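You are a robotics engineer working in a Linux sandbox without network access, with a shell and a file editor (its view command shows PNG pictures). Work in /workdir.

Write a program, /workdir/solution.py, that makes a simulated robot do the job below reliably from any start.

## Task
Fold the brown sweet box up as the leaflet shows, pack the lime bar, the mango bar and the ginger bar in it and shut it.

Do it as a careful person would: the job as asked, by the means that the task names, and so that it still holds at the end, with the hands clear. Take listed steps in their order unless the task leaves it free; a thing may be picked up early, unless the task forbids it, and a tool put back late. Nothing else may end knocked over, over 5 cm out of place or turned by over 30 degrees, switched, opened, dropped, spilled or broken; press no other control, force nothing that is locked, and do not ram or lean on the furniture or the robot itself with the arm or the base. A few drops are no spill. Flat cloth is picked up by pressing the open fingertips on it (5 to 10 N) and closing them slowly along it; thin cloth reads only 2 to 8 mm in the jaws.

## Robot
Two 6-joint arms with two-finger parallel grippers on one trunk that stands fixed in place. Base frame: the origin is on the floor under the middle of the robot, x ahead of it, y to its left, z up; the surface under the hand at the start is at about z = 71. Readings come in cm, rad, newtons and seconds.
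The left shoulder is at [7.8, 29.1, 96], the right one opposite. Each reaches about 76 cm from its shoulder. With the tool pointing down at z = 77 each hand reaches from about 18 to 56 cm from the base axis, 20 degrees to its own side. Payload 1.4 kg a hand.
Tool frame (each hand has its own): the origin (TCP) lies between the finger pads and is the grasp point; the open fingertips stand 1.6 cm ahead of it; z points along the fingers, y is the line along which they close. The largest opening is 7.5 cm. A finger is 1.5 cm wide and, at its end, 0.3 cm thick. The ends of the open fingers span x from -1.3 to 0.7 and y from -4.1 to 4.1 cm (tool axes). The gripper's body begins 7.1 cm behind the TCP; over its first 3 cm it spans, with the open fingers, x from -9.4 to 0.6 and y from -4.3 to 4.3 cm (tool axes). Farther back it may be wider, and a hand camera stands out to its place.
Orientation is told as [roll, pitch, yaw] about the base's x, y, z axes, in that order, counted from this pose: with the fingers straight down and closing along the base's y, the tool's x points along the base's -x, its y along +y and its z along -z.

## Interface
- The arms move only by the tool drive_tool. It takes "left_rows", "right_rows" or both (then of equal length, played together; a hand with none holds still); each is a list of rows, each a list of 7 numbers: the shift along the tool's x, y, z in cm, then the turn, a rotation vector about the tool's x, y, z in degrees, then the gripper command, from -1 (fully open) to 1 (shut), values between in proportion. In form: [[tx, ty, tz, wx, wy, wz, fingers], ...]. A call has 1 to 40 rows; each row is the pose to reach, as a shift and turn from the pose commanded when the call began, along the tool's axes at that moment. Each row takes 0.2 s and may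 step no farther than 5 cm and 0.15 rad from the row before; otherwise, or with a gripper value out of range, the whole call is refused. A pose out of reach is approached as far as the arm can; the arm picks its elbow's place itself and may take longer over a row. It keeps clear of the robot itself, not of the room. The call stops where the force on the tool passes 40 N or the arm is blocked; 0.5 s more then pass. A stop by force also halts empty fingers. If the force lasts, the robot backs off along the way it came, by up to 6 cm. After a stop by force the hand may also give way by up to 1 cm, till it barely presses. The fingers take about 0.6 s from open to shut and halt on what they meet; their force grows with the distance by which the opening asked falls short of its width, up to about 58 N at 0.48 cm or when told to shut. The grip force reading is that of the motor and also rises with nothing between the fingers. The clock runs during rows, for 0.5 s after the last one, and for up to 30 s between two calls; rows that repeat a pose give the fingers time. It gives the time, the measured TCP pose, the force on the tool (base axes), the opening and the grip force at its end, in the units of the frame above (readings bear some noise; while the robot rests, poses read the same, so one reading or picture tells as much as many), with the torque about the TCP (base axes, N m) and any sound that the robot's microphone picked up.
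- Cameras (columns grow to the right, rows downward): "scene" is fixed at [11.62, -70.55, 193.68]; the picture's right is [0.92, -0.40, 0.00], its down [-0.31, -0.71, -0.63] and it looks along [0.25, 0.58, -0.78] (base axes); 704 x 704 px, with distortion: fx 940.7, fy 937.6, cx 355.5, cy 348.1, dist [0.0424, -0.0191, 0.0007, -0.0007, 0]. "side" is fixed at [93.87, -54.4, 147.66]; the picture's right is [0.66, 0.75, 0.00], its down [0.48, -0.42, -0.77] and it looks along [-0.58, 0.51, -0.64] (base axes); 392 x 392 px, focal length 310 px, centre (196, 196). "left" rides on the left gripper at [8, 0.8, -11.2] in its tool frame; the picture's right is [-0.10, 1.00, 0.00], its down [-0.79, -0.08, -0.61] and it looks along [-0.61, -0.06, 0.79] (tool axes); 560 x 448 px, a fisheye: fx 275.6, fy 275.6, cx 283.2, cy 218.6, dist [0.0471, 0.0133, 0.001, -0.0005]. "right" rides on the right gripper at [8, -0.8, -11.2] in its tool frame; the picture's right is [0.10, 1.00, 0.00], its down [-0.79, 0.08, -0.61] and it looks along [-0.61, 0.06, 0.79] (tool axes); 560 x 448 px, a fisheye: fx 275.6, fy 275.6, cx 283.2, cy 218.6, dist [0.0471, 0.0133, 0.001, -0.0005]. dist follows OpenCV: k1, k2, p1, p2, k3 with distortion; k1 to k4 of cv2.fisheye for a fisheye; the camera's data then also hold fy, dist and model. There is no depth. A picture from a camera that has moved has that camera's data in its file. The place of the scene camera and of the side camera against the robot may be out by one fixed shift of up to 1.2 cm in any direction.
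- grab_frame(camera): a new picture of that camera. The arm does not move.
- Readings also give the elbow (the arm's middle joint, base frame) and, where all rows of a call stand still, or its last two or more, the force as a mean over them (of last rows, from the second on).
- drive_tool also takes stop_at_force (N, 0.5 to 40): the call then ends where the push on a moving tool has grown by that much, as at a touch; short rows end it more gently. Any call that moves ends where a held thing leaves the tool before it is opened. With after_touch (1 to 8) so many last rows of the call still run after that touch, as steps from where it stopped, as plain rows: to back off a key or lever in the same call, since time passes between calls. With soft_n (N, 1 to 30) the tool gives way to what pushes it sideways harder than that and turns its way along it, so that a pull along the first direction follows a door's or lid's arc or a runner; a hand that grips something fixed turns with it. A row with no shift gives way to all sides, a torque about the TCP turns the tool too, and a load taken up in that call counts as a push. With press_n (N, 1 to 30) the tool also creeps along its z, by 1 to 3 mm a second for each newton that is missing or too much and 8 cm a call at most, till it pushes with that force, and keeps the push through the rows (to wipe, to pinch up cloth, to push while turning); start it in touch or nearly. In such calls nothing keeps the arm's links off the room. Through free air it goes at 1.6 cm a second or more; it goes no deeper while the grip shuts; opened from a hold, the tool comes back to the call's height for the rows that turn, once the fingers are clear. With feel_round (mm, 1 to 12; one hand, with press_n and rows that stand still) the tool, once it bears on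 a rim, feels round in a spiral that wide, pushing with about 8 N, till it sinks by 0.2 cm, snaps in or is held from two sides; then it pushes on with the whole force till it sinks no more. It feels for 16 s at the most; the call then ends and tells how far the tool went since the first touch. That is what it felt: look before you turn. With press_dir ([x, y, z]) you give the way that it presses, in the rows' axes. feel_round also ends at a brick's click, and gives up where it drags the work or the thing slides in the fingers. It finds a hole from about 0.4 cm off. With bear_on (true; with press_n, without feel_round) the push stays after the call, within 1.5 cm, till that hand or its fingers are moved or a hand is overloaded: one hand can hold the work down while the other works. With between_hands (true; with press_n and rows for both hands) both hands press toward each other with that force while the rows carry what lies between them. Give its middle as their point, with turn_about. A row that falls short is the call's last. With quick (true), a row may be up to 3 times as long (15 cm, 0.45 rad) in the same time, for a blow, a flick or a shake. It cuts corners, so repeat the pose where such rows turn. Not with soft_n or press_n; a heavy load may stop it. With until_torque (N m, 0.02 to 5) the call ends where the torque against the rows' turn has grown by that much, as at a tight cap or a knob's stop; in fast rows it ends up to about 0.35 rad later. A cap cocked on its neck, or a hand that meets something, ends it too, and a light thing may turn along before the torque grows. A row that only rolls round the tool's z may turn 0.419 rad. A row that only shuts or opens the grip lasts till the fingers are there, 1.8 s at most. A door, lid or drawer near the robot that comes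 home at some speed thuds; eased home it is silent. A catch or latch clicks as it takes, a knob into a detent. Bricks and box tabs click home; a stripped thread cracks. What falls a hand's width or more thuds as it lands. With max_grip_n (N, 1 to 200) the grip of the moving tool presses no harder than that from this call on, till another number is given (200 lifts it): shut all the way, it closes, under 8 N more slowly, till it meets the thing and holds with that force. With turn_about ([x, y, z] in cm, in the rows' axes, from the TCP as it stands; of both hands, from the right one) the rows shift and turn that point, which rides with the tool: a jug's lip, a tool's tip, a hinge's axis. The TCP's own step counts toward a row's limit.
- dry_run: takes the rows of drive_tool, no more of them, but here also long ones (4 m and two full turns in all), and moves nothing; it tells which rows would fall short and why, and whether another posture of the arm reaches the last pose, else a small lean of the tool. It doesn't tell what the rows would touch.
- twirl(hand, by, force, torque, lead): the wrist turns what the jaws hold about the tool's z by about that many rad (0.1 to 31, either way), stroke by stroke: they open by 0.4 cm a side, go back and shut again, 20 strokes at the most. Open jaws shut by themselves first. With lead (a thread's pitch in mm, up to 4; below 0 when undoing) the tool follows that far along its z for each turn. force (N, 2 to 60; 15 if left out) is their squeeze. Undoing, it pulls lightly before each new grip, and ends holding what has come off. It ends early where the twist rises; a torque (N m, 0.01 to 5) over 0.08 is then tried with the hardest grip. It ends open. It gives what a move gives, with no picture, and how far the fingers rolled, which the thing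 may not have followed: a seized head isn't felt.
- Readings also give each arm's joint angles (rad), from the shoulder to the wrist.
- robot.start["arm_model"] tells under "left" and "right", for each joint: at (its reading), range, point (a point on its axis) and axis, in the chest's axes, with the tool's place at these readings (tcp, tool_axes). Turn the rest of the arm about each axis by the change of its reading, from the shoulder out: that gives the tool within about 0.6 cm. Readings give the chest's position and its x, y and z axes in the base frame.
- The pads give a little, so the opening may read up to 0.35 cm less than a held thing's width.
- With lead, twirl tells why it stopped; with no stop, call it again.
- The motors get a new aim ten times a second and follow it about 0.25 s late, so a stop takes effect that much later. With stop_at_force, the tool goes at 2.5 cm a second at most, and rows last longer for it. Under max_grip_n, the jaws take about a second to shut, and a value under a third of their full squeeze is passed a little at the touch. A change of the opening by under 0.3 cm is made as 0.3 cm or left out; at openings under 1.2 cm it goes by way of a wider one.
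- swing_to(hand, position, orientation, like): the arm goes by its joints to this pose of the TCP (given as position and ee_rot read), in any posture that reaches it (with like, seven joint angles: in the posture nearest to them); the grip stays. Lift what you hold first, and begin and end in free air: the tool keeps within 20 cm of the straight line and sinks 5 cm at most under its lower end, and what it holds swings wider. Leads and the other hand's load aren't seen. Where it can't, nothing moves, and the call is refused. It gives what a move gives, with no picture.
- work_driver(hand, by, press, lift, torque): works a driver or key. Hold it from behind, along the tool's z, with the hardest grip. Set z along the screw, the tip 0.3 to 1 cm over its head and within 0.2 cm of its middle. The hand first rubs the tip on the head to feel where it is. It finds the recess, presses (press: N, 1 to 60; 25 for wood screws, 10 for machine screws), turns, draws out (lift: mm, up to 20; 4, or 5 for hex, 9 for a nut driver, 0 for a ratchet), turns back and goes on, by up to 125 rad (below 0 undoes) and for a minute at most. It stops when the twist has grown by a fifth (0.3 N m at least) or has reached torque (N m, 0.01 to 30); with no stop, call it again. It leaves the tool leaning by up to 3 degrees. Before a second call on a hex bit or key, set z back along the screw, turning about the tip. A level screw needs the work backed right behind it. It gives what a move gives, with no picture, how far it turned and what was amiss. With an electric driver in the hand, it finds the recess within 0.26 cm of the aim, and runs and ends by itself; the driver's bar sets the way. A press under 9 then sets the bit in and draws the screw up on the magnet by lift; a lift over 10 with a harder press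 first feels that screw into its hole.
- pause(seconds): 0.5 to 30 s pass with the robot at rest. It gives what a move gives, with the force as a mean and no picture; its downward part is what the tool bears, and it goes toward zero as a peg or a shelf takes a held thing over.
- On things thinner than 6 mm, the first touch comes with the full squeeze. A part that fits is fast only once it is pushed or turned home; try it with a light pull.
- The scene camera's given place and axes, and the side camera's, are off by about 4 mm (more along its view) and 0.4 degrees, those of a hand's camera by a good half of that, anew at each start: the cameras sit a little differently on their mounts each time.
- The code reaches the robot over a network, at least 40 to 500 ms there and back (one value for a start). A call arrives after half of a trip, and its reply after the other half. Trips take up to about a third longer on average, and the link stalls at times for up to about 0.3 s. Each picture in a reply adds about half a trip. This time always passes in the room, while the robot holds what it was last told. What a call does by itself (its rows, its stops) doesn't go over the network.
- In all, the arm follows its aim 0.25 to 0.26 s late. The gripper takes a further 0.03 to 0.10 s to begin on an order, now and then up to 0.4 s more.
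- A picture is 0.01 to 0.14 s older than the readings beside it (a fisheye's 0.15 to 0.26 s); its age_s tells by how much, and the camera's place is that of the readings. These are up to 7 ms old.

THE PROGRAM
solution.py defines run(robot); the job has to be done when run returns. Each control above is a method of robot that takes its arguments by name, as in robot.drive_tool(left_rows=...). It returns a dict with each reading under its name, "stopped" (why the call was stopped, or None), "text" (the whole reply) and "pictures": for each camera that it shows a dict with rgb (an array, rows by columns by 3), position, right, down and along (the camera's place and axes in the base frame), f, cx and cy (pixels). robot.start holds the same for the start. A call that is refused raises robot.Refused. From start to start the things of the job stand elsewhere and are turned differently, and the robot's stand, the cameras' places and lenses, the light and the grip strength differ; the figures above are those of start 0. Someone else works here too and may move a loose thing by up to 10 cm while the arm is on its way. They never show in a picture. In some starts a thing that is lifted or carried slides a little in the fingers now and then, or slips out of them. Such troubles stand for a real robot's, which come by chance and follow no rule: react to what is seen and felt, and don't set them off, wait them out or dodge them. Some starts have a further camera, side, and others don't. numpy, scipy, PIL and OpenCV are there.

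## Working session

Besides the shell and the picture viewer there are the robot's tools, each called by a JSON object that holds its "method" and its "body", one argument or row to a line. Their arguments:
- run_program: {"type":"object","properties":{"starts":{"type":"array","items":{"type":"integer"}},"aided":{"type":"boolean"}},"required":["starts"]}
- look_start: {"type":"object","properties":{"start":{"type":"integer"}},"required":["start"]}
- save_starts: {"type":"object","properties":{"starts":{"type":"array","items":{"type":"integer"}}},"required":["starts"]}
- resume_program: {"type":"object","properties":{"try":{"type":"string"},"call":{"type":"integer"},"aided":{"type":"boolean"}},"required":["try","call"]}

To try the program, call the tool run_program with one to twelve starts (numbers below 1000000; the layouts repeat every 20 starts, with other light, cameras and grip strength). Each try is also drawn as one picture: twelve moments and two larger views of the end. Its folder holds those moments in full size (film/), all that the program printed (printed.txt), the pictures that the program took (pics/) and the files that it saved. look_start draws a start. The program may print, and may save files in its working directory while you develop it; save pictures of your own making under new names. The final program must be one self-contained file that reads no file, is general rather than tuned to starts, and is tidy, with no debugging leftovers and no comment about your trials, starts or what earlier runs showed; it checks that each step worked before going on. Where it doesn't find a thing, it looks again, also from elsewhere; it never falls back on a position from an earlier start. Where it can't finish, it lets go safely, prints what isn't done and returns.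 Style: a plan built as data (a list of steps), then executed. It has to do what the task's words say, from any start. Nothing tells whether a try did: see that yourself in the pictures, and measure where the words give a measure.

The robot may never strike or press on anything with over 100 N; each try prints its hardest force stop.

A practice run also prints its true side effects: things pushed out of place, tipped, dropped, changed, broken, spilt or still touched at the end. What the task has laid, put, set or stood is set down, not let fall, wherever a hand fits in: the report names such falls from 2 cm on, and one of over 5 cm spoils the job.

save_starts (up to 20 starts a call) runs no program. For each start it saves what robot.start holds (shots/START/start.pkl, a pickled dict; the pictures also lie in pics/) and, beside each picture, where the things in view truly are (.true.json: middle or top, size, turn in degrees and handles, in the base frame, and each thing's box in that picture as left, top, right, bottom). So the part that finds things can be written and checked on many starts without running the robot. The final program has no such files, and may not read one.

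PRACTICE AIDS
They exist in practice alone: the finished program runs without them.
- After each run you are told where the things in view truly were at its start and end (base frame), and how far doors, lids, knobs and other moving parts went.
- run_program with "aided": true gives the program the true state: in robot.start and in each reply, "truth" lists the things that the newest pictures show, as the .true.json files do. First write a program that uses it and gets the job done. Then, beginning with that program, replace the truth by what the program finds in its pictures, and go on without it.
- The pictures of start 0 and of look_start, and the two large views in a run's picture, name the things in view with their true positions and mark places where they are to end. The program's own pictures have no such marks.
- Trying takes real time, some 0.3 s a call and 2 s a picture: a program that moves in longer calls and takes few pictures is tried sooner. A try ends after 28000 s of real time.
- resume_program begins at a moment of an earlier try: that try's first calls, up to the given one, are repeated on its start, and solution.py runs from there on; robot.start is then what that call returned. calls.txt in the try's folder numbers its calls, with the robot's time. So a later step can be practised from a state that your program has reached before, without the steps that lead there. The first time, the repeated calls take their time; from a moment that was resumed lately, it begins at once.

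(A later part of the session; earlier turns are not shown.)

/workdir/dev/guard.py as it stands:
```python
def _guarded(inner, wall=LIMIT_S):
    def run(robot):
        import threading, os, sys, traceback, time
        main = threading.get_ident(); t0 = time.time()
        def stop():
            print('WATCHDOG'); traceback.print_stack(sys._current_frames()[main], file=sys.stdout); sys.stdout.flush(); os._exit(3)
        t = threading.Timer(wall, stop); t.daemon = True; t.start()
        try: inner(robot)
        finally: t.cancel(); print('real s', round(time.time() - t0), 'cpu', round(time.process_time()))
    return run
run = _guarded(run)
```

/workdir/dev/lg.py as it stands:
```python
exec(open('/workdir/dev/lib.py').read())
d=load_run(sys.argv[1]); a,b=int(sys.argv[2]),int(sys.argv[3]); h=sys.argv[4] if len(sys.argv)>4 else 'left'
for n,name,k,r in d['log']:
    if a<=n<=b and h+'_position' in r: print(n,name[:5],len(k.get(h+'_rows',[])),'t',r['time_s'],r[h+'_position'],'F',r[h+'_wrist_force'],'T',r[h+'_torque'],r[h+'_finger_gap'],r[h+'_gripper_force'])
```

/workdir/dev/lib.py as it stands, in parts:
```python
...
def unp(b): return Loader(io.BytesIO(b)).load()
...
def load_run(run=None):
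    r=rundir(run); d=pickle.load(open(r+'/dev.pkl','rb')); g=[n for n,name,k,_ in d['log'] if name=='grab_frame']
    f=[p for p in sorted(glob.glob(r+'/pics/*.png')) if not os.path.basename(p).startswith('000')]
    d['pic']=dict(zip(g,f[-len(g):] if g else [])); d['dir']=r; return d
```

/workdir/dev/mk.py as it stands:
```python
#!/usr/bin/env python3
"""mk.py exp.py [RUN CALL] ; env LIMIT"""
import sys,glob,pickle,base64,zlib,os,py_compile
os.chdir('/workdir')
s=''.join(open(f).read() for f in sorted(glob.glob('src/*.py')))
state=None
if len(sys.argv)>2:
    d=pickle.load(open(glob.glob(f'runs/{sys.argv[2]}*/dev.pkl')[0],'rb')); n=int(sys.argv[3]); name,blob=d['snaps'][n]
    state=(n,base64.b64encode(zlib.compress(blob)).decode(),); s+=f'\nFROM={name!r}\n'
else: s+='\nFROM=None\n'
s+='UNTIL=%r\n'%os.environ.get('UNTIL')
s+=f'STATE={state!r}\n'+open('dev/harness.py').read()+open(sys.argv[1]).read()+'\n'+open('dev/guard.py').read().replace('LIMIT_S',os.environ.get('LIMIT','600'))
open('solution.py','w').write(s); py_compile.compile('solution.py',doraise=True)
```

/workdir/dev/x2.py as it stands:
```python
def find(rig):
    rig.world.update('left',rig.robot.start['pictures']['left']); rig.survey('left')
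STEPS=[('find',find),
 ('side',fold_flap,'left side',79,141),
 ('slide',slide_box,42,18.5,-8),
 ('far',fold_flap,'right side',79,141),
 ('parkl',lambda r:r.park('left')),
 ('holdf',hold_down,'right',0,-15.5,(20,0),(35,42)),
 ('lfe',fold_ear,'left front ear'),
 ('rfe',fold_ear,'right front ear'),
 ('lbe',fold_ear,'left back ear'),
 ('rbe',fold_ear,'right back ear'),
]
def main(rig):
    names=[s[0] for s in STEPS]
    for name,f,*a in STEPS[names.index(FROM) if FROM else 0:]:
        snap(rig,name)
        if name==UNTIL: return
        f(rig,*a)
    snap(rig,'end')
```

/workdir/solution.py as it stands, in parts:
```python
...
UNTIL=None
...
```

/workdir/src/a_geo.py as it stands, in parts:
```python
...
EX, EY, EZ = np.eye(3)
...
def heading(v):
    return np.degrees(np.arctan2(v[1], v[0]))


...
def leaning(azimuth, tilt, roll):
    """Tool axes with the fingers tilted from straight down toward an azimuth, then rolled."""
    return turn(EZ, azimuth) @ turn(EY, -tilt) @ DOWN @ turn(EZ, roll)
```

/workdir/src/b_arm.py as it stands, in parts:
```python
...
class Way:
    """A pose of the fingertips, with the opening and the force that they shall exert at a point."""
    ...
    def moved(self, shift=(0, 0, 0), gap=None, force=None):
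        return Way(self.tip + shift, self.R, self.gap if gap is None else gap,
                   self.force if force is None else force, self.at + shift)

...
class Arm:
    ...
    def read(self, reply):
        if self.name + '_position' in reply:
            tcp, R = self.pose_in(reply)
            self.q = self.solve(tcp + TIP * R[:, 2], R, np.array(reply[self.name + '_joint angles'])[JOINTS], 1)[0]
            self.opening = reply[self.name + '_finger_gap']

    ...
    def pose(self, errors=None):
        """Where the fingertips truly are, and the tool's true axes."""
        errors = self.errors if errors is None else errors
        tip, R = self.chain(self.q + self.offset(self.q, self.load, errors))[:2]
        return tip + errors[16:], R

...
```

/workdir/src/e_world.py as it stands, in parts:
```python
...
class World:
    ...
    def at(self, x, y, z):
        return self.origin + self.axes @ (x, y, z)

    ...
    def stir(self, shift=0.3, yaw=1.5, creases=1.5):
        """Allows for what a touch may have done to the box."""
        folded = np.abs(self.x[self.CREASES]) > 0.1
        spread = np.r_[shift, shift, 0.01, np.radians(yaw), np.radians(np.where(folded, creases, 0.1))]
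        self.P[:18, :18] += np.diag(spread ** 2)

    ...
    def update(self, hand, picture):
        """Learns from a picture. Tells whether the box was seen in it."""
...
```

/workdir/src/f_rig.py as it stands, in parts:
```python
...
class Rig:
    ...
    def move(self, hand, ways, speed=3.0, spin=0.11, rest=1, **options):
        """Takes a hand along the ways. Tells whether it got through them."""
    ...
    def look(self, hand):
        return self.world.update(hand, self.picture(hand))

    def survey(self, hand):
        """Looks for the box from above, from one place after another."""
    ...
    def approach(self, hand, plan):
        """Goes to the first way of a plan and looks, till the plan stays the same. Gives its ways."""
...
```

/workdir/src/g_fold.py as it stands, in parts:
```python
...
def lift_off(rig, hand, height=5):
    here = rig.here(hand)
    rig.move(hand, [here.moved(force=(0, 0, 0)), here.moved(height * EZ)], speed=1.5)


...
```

```bash
cd /workdir && python3 - <<'EOF'
exec(open('/workdir/dev/lib.py').read())
d=load_run('031'); w=unp(d['looks'][-1][2]); arm=w.arms['left']
print('offsets',np.degrees(arm.errors[:6]),'flex',np.degrees(arm.errors[12:16]),arm.errors[16:], np.degrees(np.sqrt(np.diag(w.P))[18:24]))
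for m in d['moves']:
    if m['n'] in (17,26,35,44,51,52,53,60,69,77,78,85): print(m['n'],'q',np.degrees(m['q']).round(1),'c',np.degrees(m['c']).round(1),'aim',np.degrees(m['aim']).round(1), m['ok'])
for n,name,k,rr in d['log']:
    if n in (53,): print(np.array(k['left_rows'])[:6])
EOF
python3 dev/lg.py 031 50 80
```

```text
offsets [-0.02 -0.43  0.49  3.64 -1.15  1.91] flex [0.03 0.05 0.47 0.46] [-0.01 -0.04 -0.15] [0.85 0.74 0.72 0.46 0.12 0.73]
17 q [11.3 50.6 89.2 59.2 90.2 92.3] c [11.  56.3 91.6 49.8 96.  94.4] aim [11.1 49.8 89.6 58.7 89.8 92.1] True
26 q [11.  50.6 89.4 58.6 90.3 92.4] c [10.8 56.2 91.  50.3 95.8 94.1] aim [10.9 49.9 89.1 58.4 89.9 92. ] True
35 q [10.7 51.2 88.3 59.  90.2 92.2] c [10.7 56.6 89.9 51.  95.6 94. ] aim [10.8 50.5 88.  58.8 89.9 92. ] True
44 q [10.6 52.9 85.1 61.4 90.6 91.8] c [10.5 58.2 86.5 53.  95.4 93.6] aim [10.5 52.2 84.8 61.  90.  91.6] True
51 q [ 11.3  35.  117.6  24.4  91.   92.3] c [ 11.1  40.1 120.5  29.9  96.7  92.4] aim [ 11.1  34.6 117.2  24.7  91.5  92.4] True
52 q [ 11.2  35.4 116.5  25.2  91.1  92.4] c [ 11.   40.8 119.2  29.9  96.7  92.3] aim [ 11.   35.  116.5  25.   91.5  92.4] True
53 q [ 11.2  37.4 111.1  31.5  89.8  92.2] c [ 11.2  37.4 111.1  31.5  89.8  92.2] aim [ 11.2  37.4 111.1  31.5  89.8  92.2] False
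60 q [ 9.9 64.5 65.4 78.  91.2 92.2] c [10.  68.4 65.7 64.9 93.4 93.6] aim [10.1 63.8 64.8 73.8 89.5 91.8] True
69 q [ 9.7 67.  60.4 80.5 90.6 91.9] c [ 9.8 70.7 61.4 67.2 93.5 93.5] aim [ 9.9 66.  60.4 76.  89.5 91.8] True
77 q [ 10.6  39.3 108.9  29.2  92.   93.3] c [ 10.7  44.7 111.9  33.   96.3  93.2] aim [ 10.7  38.8 109.3  28.4  91.5  93.1] True
78 q [ 9.4 66.4 60.  80.8 90.  91.4] c [ 9.4 66.4 60.  80.8 90.  91.4] aim [ 9.4 66.4 60.  80.8 90.  91.4] False
85 q [ 9.6 67.8 55.5 74.3 91.  91.6] c [ 9.6 72.1 57.7 67.  94.1 92.9] aim [ 9.7 67.1 56.4 74.  90.1 91.5] True
[[-0.01 -0.51 -0.15 -0.57  0.1  -0.07 -0.43]
 [-0.02 -1.02 -0.28 -1.14  0.2  -0.14 -0.42]
 [-0.02 -1.54 -0.4  -1.69  0.3  -0.23 -0.41]
 [-0.02 -2.07 -0.5  -2.24  0.39 -0.3  -0.4 ]
 [-0.01 -2.59 -0.58 -2.79  0.49 -0.38 -0.38]
 [-0.01 -3.12 -0.65 -3.33  0.57 -0.44 -0.37]]
50 drive 4 t 107.8 [40.37, 18.92, 75.72] F [-0.3, -0.3, 0.6] T [0.01, 0.05, -0.04] 7.1 0.0
51 drive 14 t 111.3 [39.66, 19.04, 74.56] F [0.1, -0.9, 19.2] T [-0.19, -0.64, -0.05] 7.1 0.5
52 drive 6 t 113.1 [40.07, 19.03, 74.66] F [-1.6, 0.1, 19.2] T [-0.14, -0.48, -0.05] 6.34 7.9
53 drive 15 t 114.5 [40.55, 18.57, 75.19] F [0.6, -0.6, 3.1] T [-0.06, -0.04, -0.02] 5.86 0.6
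54 drive 6 t 116.4 [39.86, 19.38, 80.12] F [-0.7, 0.4, -1.5] T [0.01, -0.02, 0.0] 7.46 0.0
55 drive 2 t 117.6 [40.42, 19.37, 79.5] F [0.2, 0.5, 0.2] T [0.01, 0.0, 0.02] 7.14 0.0
57 drive 4 t 119.8 [40.95, 19.09, 75.4] F [-1.6, -0.4, 0.0] T [0.0, -0.05, -0.01] 7.14 0.1
58 drive 15 t 123.5 [40.32, 19.27, 74.58] F [-0.9, -0.1, 21.3] T [-0.18, -0.66, -0.11] 7.14 0.1
59 drive 6 t 125.5 [40.76, 19.28, 74.6] F [-0.1, -1.1, 20.9] T [-0.13, -0.54, 0.0] 6.09 8.7
60 drive 35 t 133.3 [42.09, 19.51, 74.84] F [-2.9, 0.4, 16.6] T [0.03, -0.15, 0.0] 3.93 12.6
62 pause 0 t 138.2 [42.1, 19.51, 74.84] F [-2.9, -0.4, 16.5] T [0.02, -0.13, 0.02] 3.93 12.2
63 drive 17 t 142.3 [41.57, 18.83, 81.34] F [-0.1, 1.1, -0.4] T [-0.05, 0.01, -0.04] 6.26 0.0
64 drive 2 t 143.5 [43.14, 18.7, 80.81] F [-2.7, 0.4, -0.4] T [-0.04, -0.01, -0.01] 7.06 0.0
66 drive 4 t 145.8 [41.79, 19.05, 75.52] F [-0.7, -1.3, 0.0] T [-0.02, 0.01, 0.01] 7.06 0.0
67 drive 14 t 149.2 [41.16, 19.07, 74.6] F [-0.7, 0.0, 20.5] T [-0.18, -0.62, -0.09] 7.06 0.1
68 drive 6 t 151.0 [41.65, 19.07, 74.62] F [-0.3, -1.2, 19.4] T [-0.15, -0.46, 0.01] 5.98 9.2
69 drive 34 t 158.5 [43.03, 19.34, 74.86] F [-3.3, -0.5, 17.5] T [0.05, -0.15, 0.05] 3.91 14.1
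71 pause 0 t 163.3 [43.04, 19.34, 74.86] F [-3.3, 0.1, 16.4] T [0.03, -0.15, 0.09] 3.91 13.3
72 drive 17 t 167.4 [42.46, 18.86, 81.58] F [2.1, -0.6, -1.5] T [-0.03, -0.03, 0.0] 6.4 0.2
73 drive 2 t 168.6 [44.05, 18.61, 80.93] F [-4.2, -0.2, 1.2] T [-0.03, 0.08, -0.02] 7.1 0.1
75 drive 4 t 171.0 [42.74, 19.25, 75.43] F [-0.6, -0.2, 0.9] T [0.01, 0.0, 0.04] 7.1 0.1
76 drive 15 t 174.7 [42.16, 19.29, 74.55] F [0.2, -0.7, 20.5] T [-0.22, -0.65, -0.06] 7.1 0.1
77 drive 6 t 176.5 [42.7, 19.21, 74.61] F [0.3, -0.6, 19.9] T [-0.13, -0.45, 0.01] 6.13 10.3
78 drive 34 t 182.6 [43.34, 19.29, 75.42] F [-0.1, -0.7, 0.0] T [-0.07, -0.01, 0.0] 3.86 2.3
79 drive 8 t 184.9 [43.88, 18.84, 81.17] F [2.9, 0.4, -1.0] T [0.01, 0.03, -0.04] 6.43 0.1
80 drive 2 t 186.4 [45.45, 18.61, 80.74] F [-2.4, 0.2, 0.6] T [-0.02, -0.03, 0.01] 7.12 0.1
```

```bash
cd /workdir
cat > dev/x4.py <<'EOF'
def main(rig):
    w=rig.world
    w.update('left',rig.robot.start['pictures']['left']); rig.survey('left')
    for N,gap,tilt,dx in ((5,7,0,-4),(10,0,0,4),(5,0,25,-4)):
        def plan():
            p=w.at(-3,3,.15); az=heading(p-rig.arms['left'].points[0])
            a=Way(p,leaning(az,tilt,0),gap); return [a.moved(4*EZ),a.moved(EZ),a.moved(-.3*EZ),a.moved(force=-N*EZ),a.moved(EX*dx,force=-N*EZ+0.4*N*np.sign(dx)*EX)]
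        ways=rig.approach('left',plan)
        rig.move('left',ways[1:4],speed=.8); p0=rig.arms['left'].pose()[0]
        rig.move('left',ways[4:],speed=.6); print('finger moved',rig.arms['left'].pose()[0]-p0, rig.robot.log[-1][3]['left_wrist_force'])
        lift_off(rig,'left'); w.x[0]+=dx*.7; w.stir(1.5,2); rig.look('left')
EOF
dev/mk.py dev/x4.py
```

```text
(no output)
```

{"method": "run_program", "body": {
  "starts": [19],
  "aided": true
}}

```text
start 19: the program ran to its end; ended at 36 s after 20 calls; force stops 0; side effects: none; picture: runs/032_start19/film.png
truly, at the start (base frame, cm): brown sweet box middle [52.3, 15.4, 73.1], turned 12.0 degrees; lime bar middle [43.5, -10.9, 74.7], turned -94.0 degrees; brown sweet box inside top [52.2, 15.6, 73.3], turned 12.0 degrees; mango bar middle [51.5, -11.5, 74.7], turned -94.0 degrees; ginger bar middle [59.5, -12.1, 74.7], turned -94.0 degrees; wooden tray middle [28.0, -41.5, 74.1], turned 0.0 degrees; brown sweet box left side middle [42.0, 13.2, 73.1], turned to -0.0 degrees (shut 90.0, open 0.0); brown sweet box left back ear middle [40.0, 22.5, 73.1], turned to 0.0 degrees (shut 90.0, open 0.0); brown sweet box left front ear middle [44.1, 3.7, 73.1], turned to -0.0 degrees (shut 90.0, open 0.0); brown sweet box left lid wing middle [39.0, 31.8, 73.1], turned to 0.0 degrees (shut 90.0, open 0.0); brown sweet box back wall middle [50.2, 24.7, 73.1], turned to -0.0 degrees (shut 90.0, open 0.0); brown sweet box front wall middle [54.3, 6.1, 73.1], turned to -0.0 degrees (shut 90.0, open 0.0); brown sweet box wall top middle [54.9, 3.5, 73.1], turned to -0.0 degrees (shut 90.0, open 0.0); brown sweet box lid middle [48.3, 33.5, 73.1], turned to 0.0 degrees (shut 90.0, open 0.0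); brown sweet box inner wall middle [55.4, 0.9, 73.1], turned to 0.0 degrees (shut 90.0, open 0.0); sweets board middle [51.5, -11.5, 73.4], turned -94.0 degrees
truly, at the end (base frame, cm): brown sweet box middle [50.3, 15.3, 73.2], turned 11.0 degrees; lime bar middle [43.5, -10.9, 74.7], turned -94.0 degrees; brown sweet box inside top [50.3, 15.5, 73.3], turned 11.0 degrees; mango bar middle [51.5, -11.5, 74.7], turned -94.0 degrees; ginger bar middle [59.5, -12.1, 74.7], turned -94.0 degrees; brown sweet box left side middle [40.0, 13.2, 73.2], turned to 0.0 degrees (shut 90.0, open 0.0); brown sweet box back wall middle [48.4, 24.7, 73.2], turned to -0.0 degrees (shut 90.0, open 0.0); brown sweet box left back ear middle [38.1, 22.5, 73.2], turned to 0.0 degrees (shut 90.0, open 0.0); brown sweet box front wall middle [52.2, 6.0, 73.2], turned to 0.0 degrees (shut 90.0, open 0.0); brown sweet box left front ear middle [41.9, 3.7, 73.2], turned to 0.0 degrees (shut 90.0, open 0.0); brown sweet box lid middle [46.6, 33.5, 73.1], turned to -0.0 degrees (shut 90.0, open 0.0); brown sweet box right side middle [60.6, 17.4, 73.2], turned to 0.0 degrees (shut 90.0, open 0.0); brown sweet box left lid wing middle [37.3, 31.9, 73.2], turned to 0.0 degrees (shut 90.0, open 0.0); brown sweet box right back ear middle [58.7, 26.7, 73.2], turned to 0.0 degrees (shut 90.0, open 0.0); brown sweet box wall top middle [52.7, 3.3, 73.2], turned to 0.0 degrees (shut 90.0, open 0.0); brown sweet box inner wall middle [53.2, 0.8, 73.2], turned to 0.0 degrees (shut 90.0, open 0.0)
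truly, parts that move: brown sweet box left side turns from 90 (shut) to 0 (open) degrees: -0 at the start, -0 to -0 on the way, 0 at the end; brown sweet box left back ear turns from 90 (shut) to 0 (open) degrees: 0 at the start, 0 to 0 on the way, 0 at the end; brown sweet box left front ear turns from 90 (shut) to 0 (open) degrees: -0 at the start, -0 to -0 on the way, 0 at the end; brown sweet box left lid wing turns from 90 (shut) to 0 (open) degrees: 0 at the start, 0 to 0 on the way, 0 at the end; brown sweet box back wall turns from 90 (shut) to 0 (open) degrees: -0 at the start, -0 to -0 on the way, -0 at the end; brown sweet box front wall turns from 90 (shut) to 0 (open) degrees: -0 at the start, -0 to -0 on the way, 0 at the end; brown sweet box wall top turns from 90 (shut) to 0 (open) degrees: -0 at the start, -0 to -0 on the way, 0 at the end; brown sweet box lid turns from 90 (shut) to 0 (open) degrees: 0 at the start, 0 to 0 on the way, -0 at the end
real s 51 cpu 2
```

```bash
cd /workdir && cat $(ls -d runs/* | tail -1)/out.txt
```

```text
  #0 l WIDE 0.93/144 box 53.8 14.8 10 err(1.5 -0.6 -0.3 -2 t0)
  #2 l 0.95/206 box 53.5 15.6 13 err(1.2 0.2 -0.2 1 t0)
  #4 l 0.92/135 box 53.4 15.5 12 err(1.1 0.1 -0.2 0 t0)
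finger moved [-3.51 -0.04  0.05] [3.5, -1.0, 4.9]
  #8 l 0.91/154 box 51.0 15.4 11 err(1.1 -0.0 -0.3 0 t0)
  #10 l 0.94/130 box 51.0 15.5 11 err(1.1 0.1 -0.3 0 t0)
finger moved [ 2.98  0.07 -0.03] [-8.0, 0.8, 12.0]
  #14 l 0.95/135 box 54.2 15.6 13 err(1.2 0.2 -0.3 1 t0)
  #16 l 0.94/134 box 54.1 15.6 12 err(1.1 0.2 -0.2 0 t0)
finger moved [-3.25 -0.05  0.07] [4.1, 0.6, 2.6]
  #20 l 0.95/141 box 51.4 15.3 12 err(1.1 0.0 -0.3 1 t0)
```

```bash
cd /workdir; ls -la src dev; wc -l src/*
```

```text
dev:
total 156
drwxr-xr-x  2 agent agent 4096 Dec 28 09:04 .
drwxr-xr-x 10 agent agent 4096 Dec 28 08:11 ..
-rw-r--r--  1 agent agent  642 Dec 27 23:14 e1.py
-rw-r--r--  1 agent agent 1011 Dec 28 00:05 e10.py
-rw-r--r--  1 agent agent 1927 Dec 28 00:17 e11.py
-rw-r--r--  1 agent agent 2127 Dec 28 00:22 e12.py
-rw-r--r--  1 agent agent 1376 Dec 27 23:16 e2.py
-rw-r--r--  1 agent agent 1046 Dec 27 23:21 e3.py
-rw-r--r--  1 agent agent  799 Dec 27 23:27 e4.py
-rw-r--r--  1 agent agent 1137 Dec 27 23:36 e5.py
-rw-r--r--  1 agent agent 1655 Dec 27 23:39 e6.py
-rw-r--r--  1 agent agent 1415 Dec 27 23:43 e7.py
-rw-r--r--  1 agent agent 1489 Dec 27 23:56 e8.py
-rw-r--r--  1 agent agent  812 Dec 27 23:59 e9.py
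-rw-r--r--  1 agent agent  547 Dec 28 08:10 guard.py
-rw-r--r--  1 agent agent 5083 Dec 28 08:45 harness.py
-rw-r--r--  1 agent agent 1636 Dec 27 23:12 kin.py
-rw-r--r--  1 agent agent  377 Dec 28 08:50 lg.py
-rw-r--r--  1 agent agent 1886 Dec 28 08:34 lib.py
-rwxr-xr-x  1 agent agent  745 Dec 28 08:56 mk.py
-rwxr-xr-x  1 agent agent  136 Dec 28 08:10 mk.sh
-rw-r--r--  1 agent agent  388 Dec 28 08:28 mock.py
-rw-r--r--  1 agent agent 1602 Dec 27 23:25 model.py
-rw-r--r--  1 agent agent  881 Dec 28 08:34 pics.py
-rw-r--r--  1 agent agent 1460 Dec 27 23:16 sheet.py
-rw-r--r--  1 agent agent 1072 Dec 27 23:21 t1.py
-rw-r--r--  1 agent agent 1301 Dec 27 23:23 t2.py
-rw-r--r--  1 agent agent 1800 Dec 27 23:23 t3.py
-rw-r--r--  1 agent agent  909 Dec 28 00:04 t4.py
-rw-r--r--  1 agent agent 1437 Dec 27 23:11 util.py
-rw-r--r--  1 agent agent 3668 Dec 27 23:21 vis0.py
-rw-r--r--  1 agent agent 1068 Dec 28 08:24 x1.py
-rw-r--r--  1 agent agent  672 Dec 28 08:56 x2.py
-rw-r--r--  1 agent agent 1785 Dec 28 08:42 x3.py
-rw-r--r--  1 agent agent  755 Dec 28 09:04 x4.py
-rw-r--r--  1 agent agent 4308 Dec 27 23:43 xcal.py
-rw-r--r--  1 agent agent 3657 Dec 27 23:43 xlib.py

src:
total 72
drwxr-xr-x  2 agent agent  4096 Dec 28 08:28 .
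drwxr-xr-x 10 agent agent  4096 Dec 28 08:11 ..
-rw-r--r--  1 agent agent  1814 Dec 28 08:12 a_geo.py
-rw-r--r--  1 agent agent  7772 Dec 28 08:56 b_arm.py
-rw-r--r--  1 agent agent  5722 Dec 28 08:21 c_box.py
-rw-r--r--  1 agent agent 12317 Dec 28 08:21 d_fit.py
-rw-r--r--  1 agent agent  5413 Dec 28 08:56 e_world.py
-rw-r--r--  1 agent agent  8009 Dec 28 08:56 f_rig.py
-rw-r--r--  1 agent agent 11496 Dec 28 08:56 g_fold.py
   70 src/a_geo.py
  155 src/b_arm.py
  117 src/c_box.py
  217 src/d_fit.py
  125 src/e_world.py
  164 src/f_rig.py
  236 src/g_fold.py
 1084 total
```

```bash
cd /workdir; cat src/a_geo.py src/b_arm.py src/c_box.py
```

```text
"""Folds a mailer box from its flat blank, packs three bars and shuts it.

Lengths are in cm, forces in N, and angles in degrees unless they are joint angles.
"""
import cv2
import numpy as np
from scipy.spatial.transform import Rotation

HANDS = ('left', 'right')
EX, EY, EZ = np.eye(3)
DOWN = np.diag([-1.0, 1.0, -1.0])


class Failed(Exception):
    """A step cannot be finished."""


# ---------------------------------------------------------------- geometry

def unit(v):
    v = np.asarray(v, float)
    return v / (np.linalg.norm(v, axis=-1, keepdims=True) + 1e-12)


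def cross(a, b):
    a, b = np.asarray(a, float), np.asarray(b, float)
    return a[..., [1, 2, 0]] * b[..., [2, 0, 1]] - a[..., [2, 0, 1]] * b[..., [1, 2, 0]]


def exp_rot(v):
    angle = np.sqrt(v[0] ** 2 + v[1] ** 2 + v[2] ** 2) + 1e-12
    x, y, z = v[0] / angle, v[1] / angle, v[2] / angle
    k = np.array([[0, -z, y], [z, 0, -x], [-y, x, 0]])
    return np.eye(3) + np.sin(angle) * k + (1 - np.cos(angle)) * k @ k


def log_rot(R):
    return Rotation.from_matrix(R).as_rotvec()


def turn(axis, degrees):
    return exp_rot(np.asarray(axis, float) * np.radians(degrees))


def sin(degrees):
    return np.sin(np.radians(degrees))


def cos(degrees):
    return np.cos(np.radians(degrees))


def heading(v):
    return np.degrees(np.arctan2(v[1], v[0]))


def wrap(degrees):
    return (degrees + 180) % 360 - 180


def frame(z, y):
    """Tool axes with the fingers along z, closing along y."""
    z = unit(z)
    y = unit(np.asarray(y, float) - z * (np.asarray(y, float) @ z))
    return np.column_stack([cross(y, z), y, z])


def leaning(azimuth, tilt, roll):
    """Tool axes with the fingers tilted from straight down toward an azimuth, then rolled."""
    return turn(EZ, azimuth) @ turn(EY, -tilt) @ DOWN @ turn(EZ, roll)


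# ---------------------------------------------------------------- the arms

TIP = 1.6
OPEN = 7.5
JOINTS = [0, 1, 3, 4, 5, 6]
STIFFNESS = np.array([80, 80, 80, 10, 10, 10.0])
FRICTION = np.radians([0.08, 0.42, 0.3, 0.2, 0.11, 0.11])
SAG = np.radians([0, 0, 0.2, -0.05, 0, 0])
HAND_POINTS = np.array([(x, y, z) for x, z in ((0, 0), (-9.4, -8.7), (1, -8.7)) for y in (-4.3, 4.3)] + [(9.5, 0, -12.5)])
HAND_BALLS = np.array([(-0.5, 0, -1.5, 1.5), (-2.5, 0, -5.5, 3.2), (-1.5, 0, -10.5, 4.5), (-7, 0, -10.5, 4.5),
                       (4, 0, -12.5, 2), (8, 0, -12.7, 2.2), (-4.45, 0, -14.5, 3.8), (-4.45, 0, -18.2, 3.8)])
LINK_MASSES = np.array([1.47, 0.98, 0.47, 0.4, 0.7])


class Way:
    """A pose of the fingertips, with the opening and the force that they shall exert at a point."""

    def __init__(self, tip, R, gap, force=(0, 0, 0), at=None, straight=True):
        self.tip, self.R, self.gap = np.asarray(tip, float), R, gap
        self.force, self.straight = np.asarray(force, float), straight
        self.at = self.tip if at is None else np.asarray(at, float)

    def moved(self, shift=(0, 0, 0), gap=None, force=None):
        return Way(self.tip + shift, self.R, self.gap if gap is None else gap,
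                   self.force if force is None else force, self.at + shift)

    def wrench(self):
        return np.r_[self.force, cross(self.at - self.tip, self.force)]


class Arm:
    """Kinematics of one arm. Its errors: 6 joint offsets, 6 of the camera's mount, 4 joints' flex, 3 of its foot."""

    SPREAD = np.r_[0.015, 0.02, 0.02, 0.04, 0.04, 0.04, [0.2] * 3, [0.003] * 3, 0.0007, 0.0007, 0.003, 0.003, 1, 1, 0.5]

    def __init__(self, start, name):
        model, chest = start['arm_model'][name], np.array(start['chest axes']).T
        self.name = name
        self.zero, self.range = np.array(model['at'])[JOINTS], np.array(model['range'])[JOINTS]
        self.points = np.array(model['point'])[JOINTS] @ chest.T + start['chest position']
        self.axes = unit(np.array(model['axis'])[JOINTS] @ chest.T)
        tcp, self.R0 = self.pose_in(start)
        self.tip0 = tcp + TIP * self.R0[:, 2]
        camera = start['pictures'][name]
        u, _, v = np.linalg.svd(np.column_stack([camera['right'], camera['down'], camera['along']]))
        self.mount = self.R0.T @ u @ v, self.R0.T @ (camera['position'] - self.tip0)
        self.errors = np.r_[np.zeros(12), 0.001, 0.001, 0.008, 0.008, np.zeros(3)]
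        self.load = np.zeros(6)
        self.read(start)
        self.command, self.aim, self.gap = self.q.copy(), self.q.copy(), OPEN
        self.drag = np.zeros(6)

    def pose_in(self, reply):
        R = Rotation.from_euler('xyz', reply[self.name + '_ee_rot']).as_matrix() @ DOWN
        return np.array(reply[self.name + '_position'], float), R

    def read(self, reply):
        if self.name + '_position' in reply:
            tcp, R = self.pose_in(reply)
            self.q = self.solve(tcp + TIP * R[:, 2], R, np.array(reply[self.name + '_joint angles'])[JOINTS], 1)[0]
            self.opening = reply[self.name + '_finger_gap']

    def chain(self, q):
        """The fingertips' place, the tool's axes, and a point and the axis of each joint."""
        R, t, points, axes = np.eye(3), np.zeros(3), [], []
        for point, axis, angle in zip(self.points, self.axes, q - self.zero):
            points.append(R @ point + t)
            axes.append(R @ axis)
            Q = exp_rot(axis * angle)
            R, t = R @ Q, t + R @ (point - Q @ point)
        return R @ self.tip0 + t, R @ self.R0, np.array(points), np.array(axes)

    def jacobian(self, q):
        tip, _, points, axes = self.chain(q)
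        return np.vstack([cross(axes, tip - points).T, axes.T])

    def solve(self, tip, R, q, slack=0.0):
        """Joint angles for a pose, near the given ones, and by how much they miss it."""
        for _ in range(40):
            here, axes_here, points, axes = self.chain(q)
            miss = np.r_[tip - here, 20 * log_rot(R @ axes_here.T)]
            if np.abs(miss).max() < 0.003:
                break
            J = np.vstack([cross(axes, here - points).T, 20 * axes.T])
            step = np.linalg.solve(J.T @ J + 0.3 * np.eye(6), J.T @ miss)
            step *= min(1, 0.4 / (np.abs(step).max() + 1e-9))
            q = np.clip(q + step, self.range[:, 0] - slack, self.range[:, 1] + slack)
        return q, np.linalg.norm(miss)

    def weight(self, q):
        """The torques of the links' weight."""
        tip, R, points, axes = self.chain(q)
        middles = np.vstack([(points[1:5] + points[2:]) / 2, points[5] + 0.27 * (tip - points[5]) - 1.5 * R[:, 0]])
        moments = cross(middles[None] - points[:, None], -0.0981 * EZ) * LINK_MASSES[:, None]
        carried = np.arange(1, 6)[None] >= np.arange(6)[:, None]
        return ((moments * carried[..., None]).sum(1) * axes).sum(1)

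    def offset(self, q, load, errors=None):
        """What the joints truly stand beyond their readings."""
        errors = self.errors if errors is None else errors
        return errors[:6] + np.r_[0, errors[12:16], 0] * (self.weight(q) - load)

    def pose(self, errors=None):
        """Where the fingertips truly are, and the tool's true axes."""
        errors = self.errors if errors is None else errors
        tip, R = self.chain(self.q + self.offset(self.q, self.load, errors))[:2]
        return tip + errors[16:], R

    def aimed(self):
        """The true joint angles that the arm was last sent to, and their pose."""
        true = self.aim + self.offset(self.aim, self.load)
        tip, R = self.chain(true)[:2]
        return true, tip + self.errors[16:], R

    def camera(self, errors):
        tip, R = self.pose(errors)
        return R @ exp_rot(errors[9:12]) @ self.mount[0], tip + R @ (self.mount[1] + errors[6:9])

    def plan(self, way, seed):
        """For a way: the true joint angles, the readings to expect, the torques to exert, and the miss."""
        true, miss = self.solve(way.tip - self.errors[16:], way.R, seed, 0.15)
        load = 0.01 * self.jacobian(true).T @ way.wrench()
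        return true, true - self.offset(true, load), load, miss

    def balls(self, q):
        """The middles and radii of balls that fill the hand, the wrist and the forearm."""
        tip, R, points, _ = self.chain(q)
        hand = HAND_BALLS[:, :3] @ R.T + tip
        forearm = points[3] + np.linspace(0, 1, 6)[:, None] * (points[2] - points[3])
        middles = np.vstack([hand, points[4] + 0.5 * (points[4] - hand[-1]), forearm])
        return middles + self.errors[16:], np.r_[HAND_BALLS[:, 3], [4] * 7]

    def margin(self, ways, other=None):
        """How far the joints stay from their stops, and the arm from the other's balls; below 0 where they do not."""
        least = np.inf
        q = self.seed(ways[0].tip)
        for way in ways:
            q, aim, load, miss = self.plan(way, q)
            command = aim + load / STIFFNESS
            room = np.minimum(np.minimum(aim, command) - self.range[:, 0], self.range[:, 1] - np.maximum(aim, command))
            middles, radii = self.balls(q)
            least = min(least, room.min() - miss, (min(aim[2], command[2]) - 0.35) / 2, (middles[:10, 0] - radii[:10]).min() / 40 - 0.35)
            if other is not None:
                apart = np.linalg.norm(middles[:, None] - other[0], axis=2) - radii[:, None] - other[1]
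                least = min(least, (apart.min() - 1.5) / 25)
            if least < -0.1:
                break
        return least

    def seed(self, tip):
        """Joint angles with the tool straight down and the arm heading for a point."""
        swing = np.radians(heading(tip - self.points[0])) * self.axes[0, 2]
        return np.array([swing, 0.5, 1.45, 1.2, np.pi / 2, 0])


# ---------------------------------------------------------------- the blank
# Box frame: the origin is the middle of the base, in the middle of the card; y runs toward the lid.

HALF_CARD = 0.15


def mirrored(points):
    return [(-x, y) for x, y in points[::-1]]


def symmetric(half):
    return half + mirrored(half)


def make_panels():
    """Name: (parent, point on the crease, way out from the crease, outline), all as they lie flat."""
    panels = {'base': (None, (0, 0), (1, 0), symmetric([(8.15, -7.15), (8.15, 7.15)]))}
    for side, sign in (('left', -1), ('right', 1)):
        def outline(points):
            return points if sign > 0 else mirrored(points)
        panels[side + ' side'] = ('base', (sign * 8.15, 0), (sign, 0),
                                  outline([(8.15, -6.85), (12.88, -6.85), (12.88, 6.85), (8.15, 6.85)]))
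        panels[side + ' front ear'] = (side + ' side', (sign * 10.55, -6.85), (0, -1), outline(
            [(8.42, -6.85), (8.42, -13.0), (11.8, -13.0), (12.7, -11.0), (12.7, -6.85)]))
        panels[side + ' back ear'] = (side + ' side', (sign * 10.55, 6.85), (0, 1), outline(
            [(12.7, 6.85), (12.7, 10.3), (11.8, 12.2), (8.42, 12.2), (8.42, 6.85)]))
    panels['front wall'] = ('base', (0, -7.15), (0, -1), symmetric([(8.25, -11.85), (8.25, -7.15)]))
    panels['wall top'] = ('front wall', (0, -11.85), (0, -1), symmetric([(7.9, -12.55), (7.9, -11.85)]))
    panels['inner wall'] = ('wall top', (0, -12.55), (0, -1), symmetric(
        [(2.7, -17.2), (2.9, -17.55), (6.0, -17.55), (6.2, -17.2), (7.6, -17.2), (7.87, -12.55)]))
    panels['back wall'] = ('base', (0, 7.15), (0, 1), symmetric([(8.15, 7.15), (8.15, 11.85)]))
    panels['lid'] = ('back wall', (0, 11.85), (0, 1), symmetric([(7.72, 11.85), (7.72, 25.17)]))
    panels['lid flap'] = ('lid', (0, 25.17), (0, 1), symmetric([(7.2, 25.17), (6.1, 29.1)]))
    wing = [(7.7, 12.5), (8.7, 12.75), (9.7, 13.6), (10.7, 14.9), (11.65, 16.7), (11.65, 23.0), (7.7, 24.5)]
    panels['left lid wing'] = ('lid', (-7.7, 18.55), (-1, 0), mirrored(wing))
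    panels['right lid wing'] = ('lid', (7.7, 18.55), (1, 0), wing)
    return panels


class Blank:
    """The panels of the box, their creases and points along their edges."""

    GRID = 0.05
    SLOTS = [[(2.55, -6.85), (2.55, -6.4), (6.3, -6.4), (6.3, -6.85)]]

    def __init__(self):
        panels = make_panels()
        self.names = list(panels)
        self.index = {name: i for i, name in enumerate(self.names)}
        self.parent = [self.index.get(p[0]) for p in panels.values()]
        self.pivot = np.array([(*p[1], 0) for p in panels.values()], float)
        self.out = np.array([(*p[2], 0) for p in panels.values()], float)
        self.axis = cross(self.out, EZ)
        self.outline = [np.array([(*v, 0) for v in p[3]], float) for p in panels.values()]
        self.below = np.eye(len(panels), dtype=bool)
        for i in range(1, len(panels)):
            self.below[:, i] |= self.below[:, self.parent[i]]
        self.map = np.full((1000, 600), -1, np.int8)
        for i, outline in enumerate(self.outline):
            mask = np.zeros(self.map.shape, np.uint8)
            cv2.fillPoly(mask, [np.round(self.cell(outline)).astype(np.int32)], 1)
            self.map[mask > 0] = i
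        self.sample_edges()

    def cell(self, flat):
        return (flat[..., :2] + (15, 19)) / self.GRID

    def panel_at(self, flat):
        c = np.clip(np.round(self.cell(flat)), 0, (599, 999)).astype(int)
        return self.map[c[..., 1], c[..., 0]]

    def sample_edges(self):
        rows = []
        loops = list(enumerate(self.outline))
        loops += [(0, np.array([(*v, 0) for v in s])) for s in self.SLOTS + [mirrored(s) for s in self.SLOTS]]
        edge = 0
        for i, loop in loops:
            for a, b in zip(loop, np.roll(loop, -1, 0)):
                length = np.linalg.norm(b - a)
                edge += 1
                if length < 0.9:
                    continue
                count = max(1, int((length - 0.4) / 0.5))
                normal = cross(unit(b - a), EZ)
                for s in 0.2 + (np.arange(count) + 0.5) / count * (length - 0.4):
                    p = a + s * (b - a) / length
                    beyond = self.panel_at(p + 0.12 * normal)
                    crease = i > 0 and beyond == self.parent[i]
                    if crease or beyond in (-1, i) or self.parent[beyond] != i:
                        rows.append((*p, *normal, i, edge, crease))
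        rows = np.array(rows, float)
        self.points, self.normals = rows[:, :3], rows[:, 3:6]
        self.owner, self.edge, self.crease = rows[:, 6].astype(int), rows[:, 7].astype(int), rows[:, 8] > 0

    def fold(self, R0, t0, angles):
        """Rotation and shift of each panel, from where it lies in the flat blank."""
        R, t = [R0], [t0]
        for i in range(1, len(self.names)):
            Q, j = turn(self.axis[i], angles[i]), self.parent[i]
            R.append(R[j] @ Q)
            t.append(t[j] + R[j] @ (self.pivot[i] - Q @ self.pivot[i]))
        return np.array(R), np.array(t)

    def depth(self, R, t, points, skip):
        """How far ahead of each point the ray from the origin to it first meets a panel."""
        eyes = -np.einsum('kji,kj->ki', R, t)[:, None]
        local = (points[None] - t[:, None]) @ R
        across = eyes[..., 2] - local[..., 2]
        s = (eyes[..., 2] / np.where(np.abs(across) < 1e-6, 1e-6, across)).clip(-1, 9)
        number = np.arange(len(R))[:, None]
        hit = (self.panel_at(eyes + s[..., None] * (local - eyes)) == number) & (s > 0) & (number != skip)
        return np.where(hit, (1 - s) * np.linalg.norm(points, axis=1), -np.inf).max(0)


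BLANK = Blank()
```

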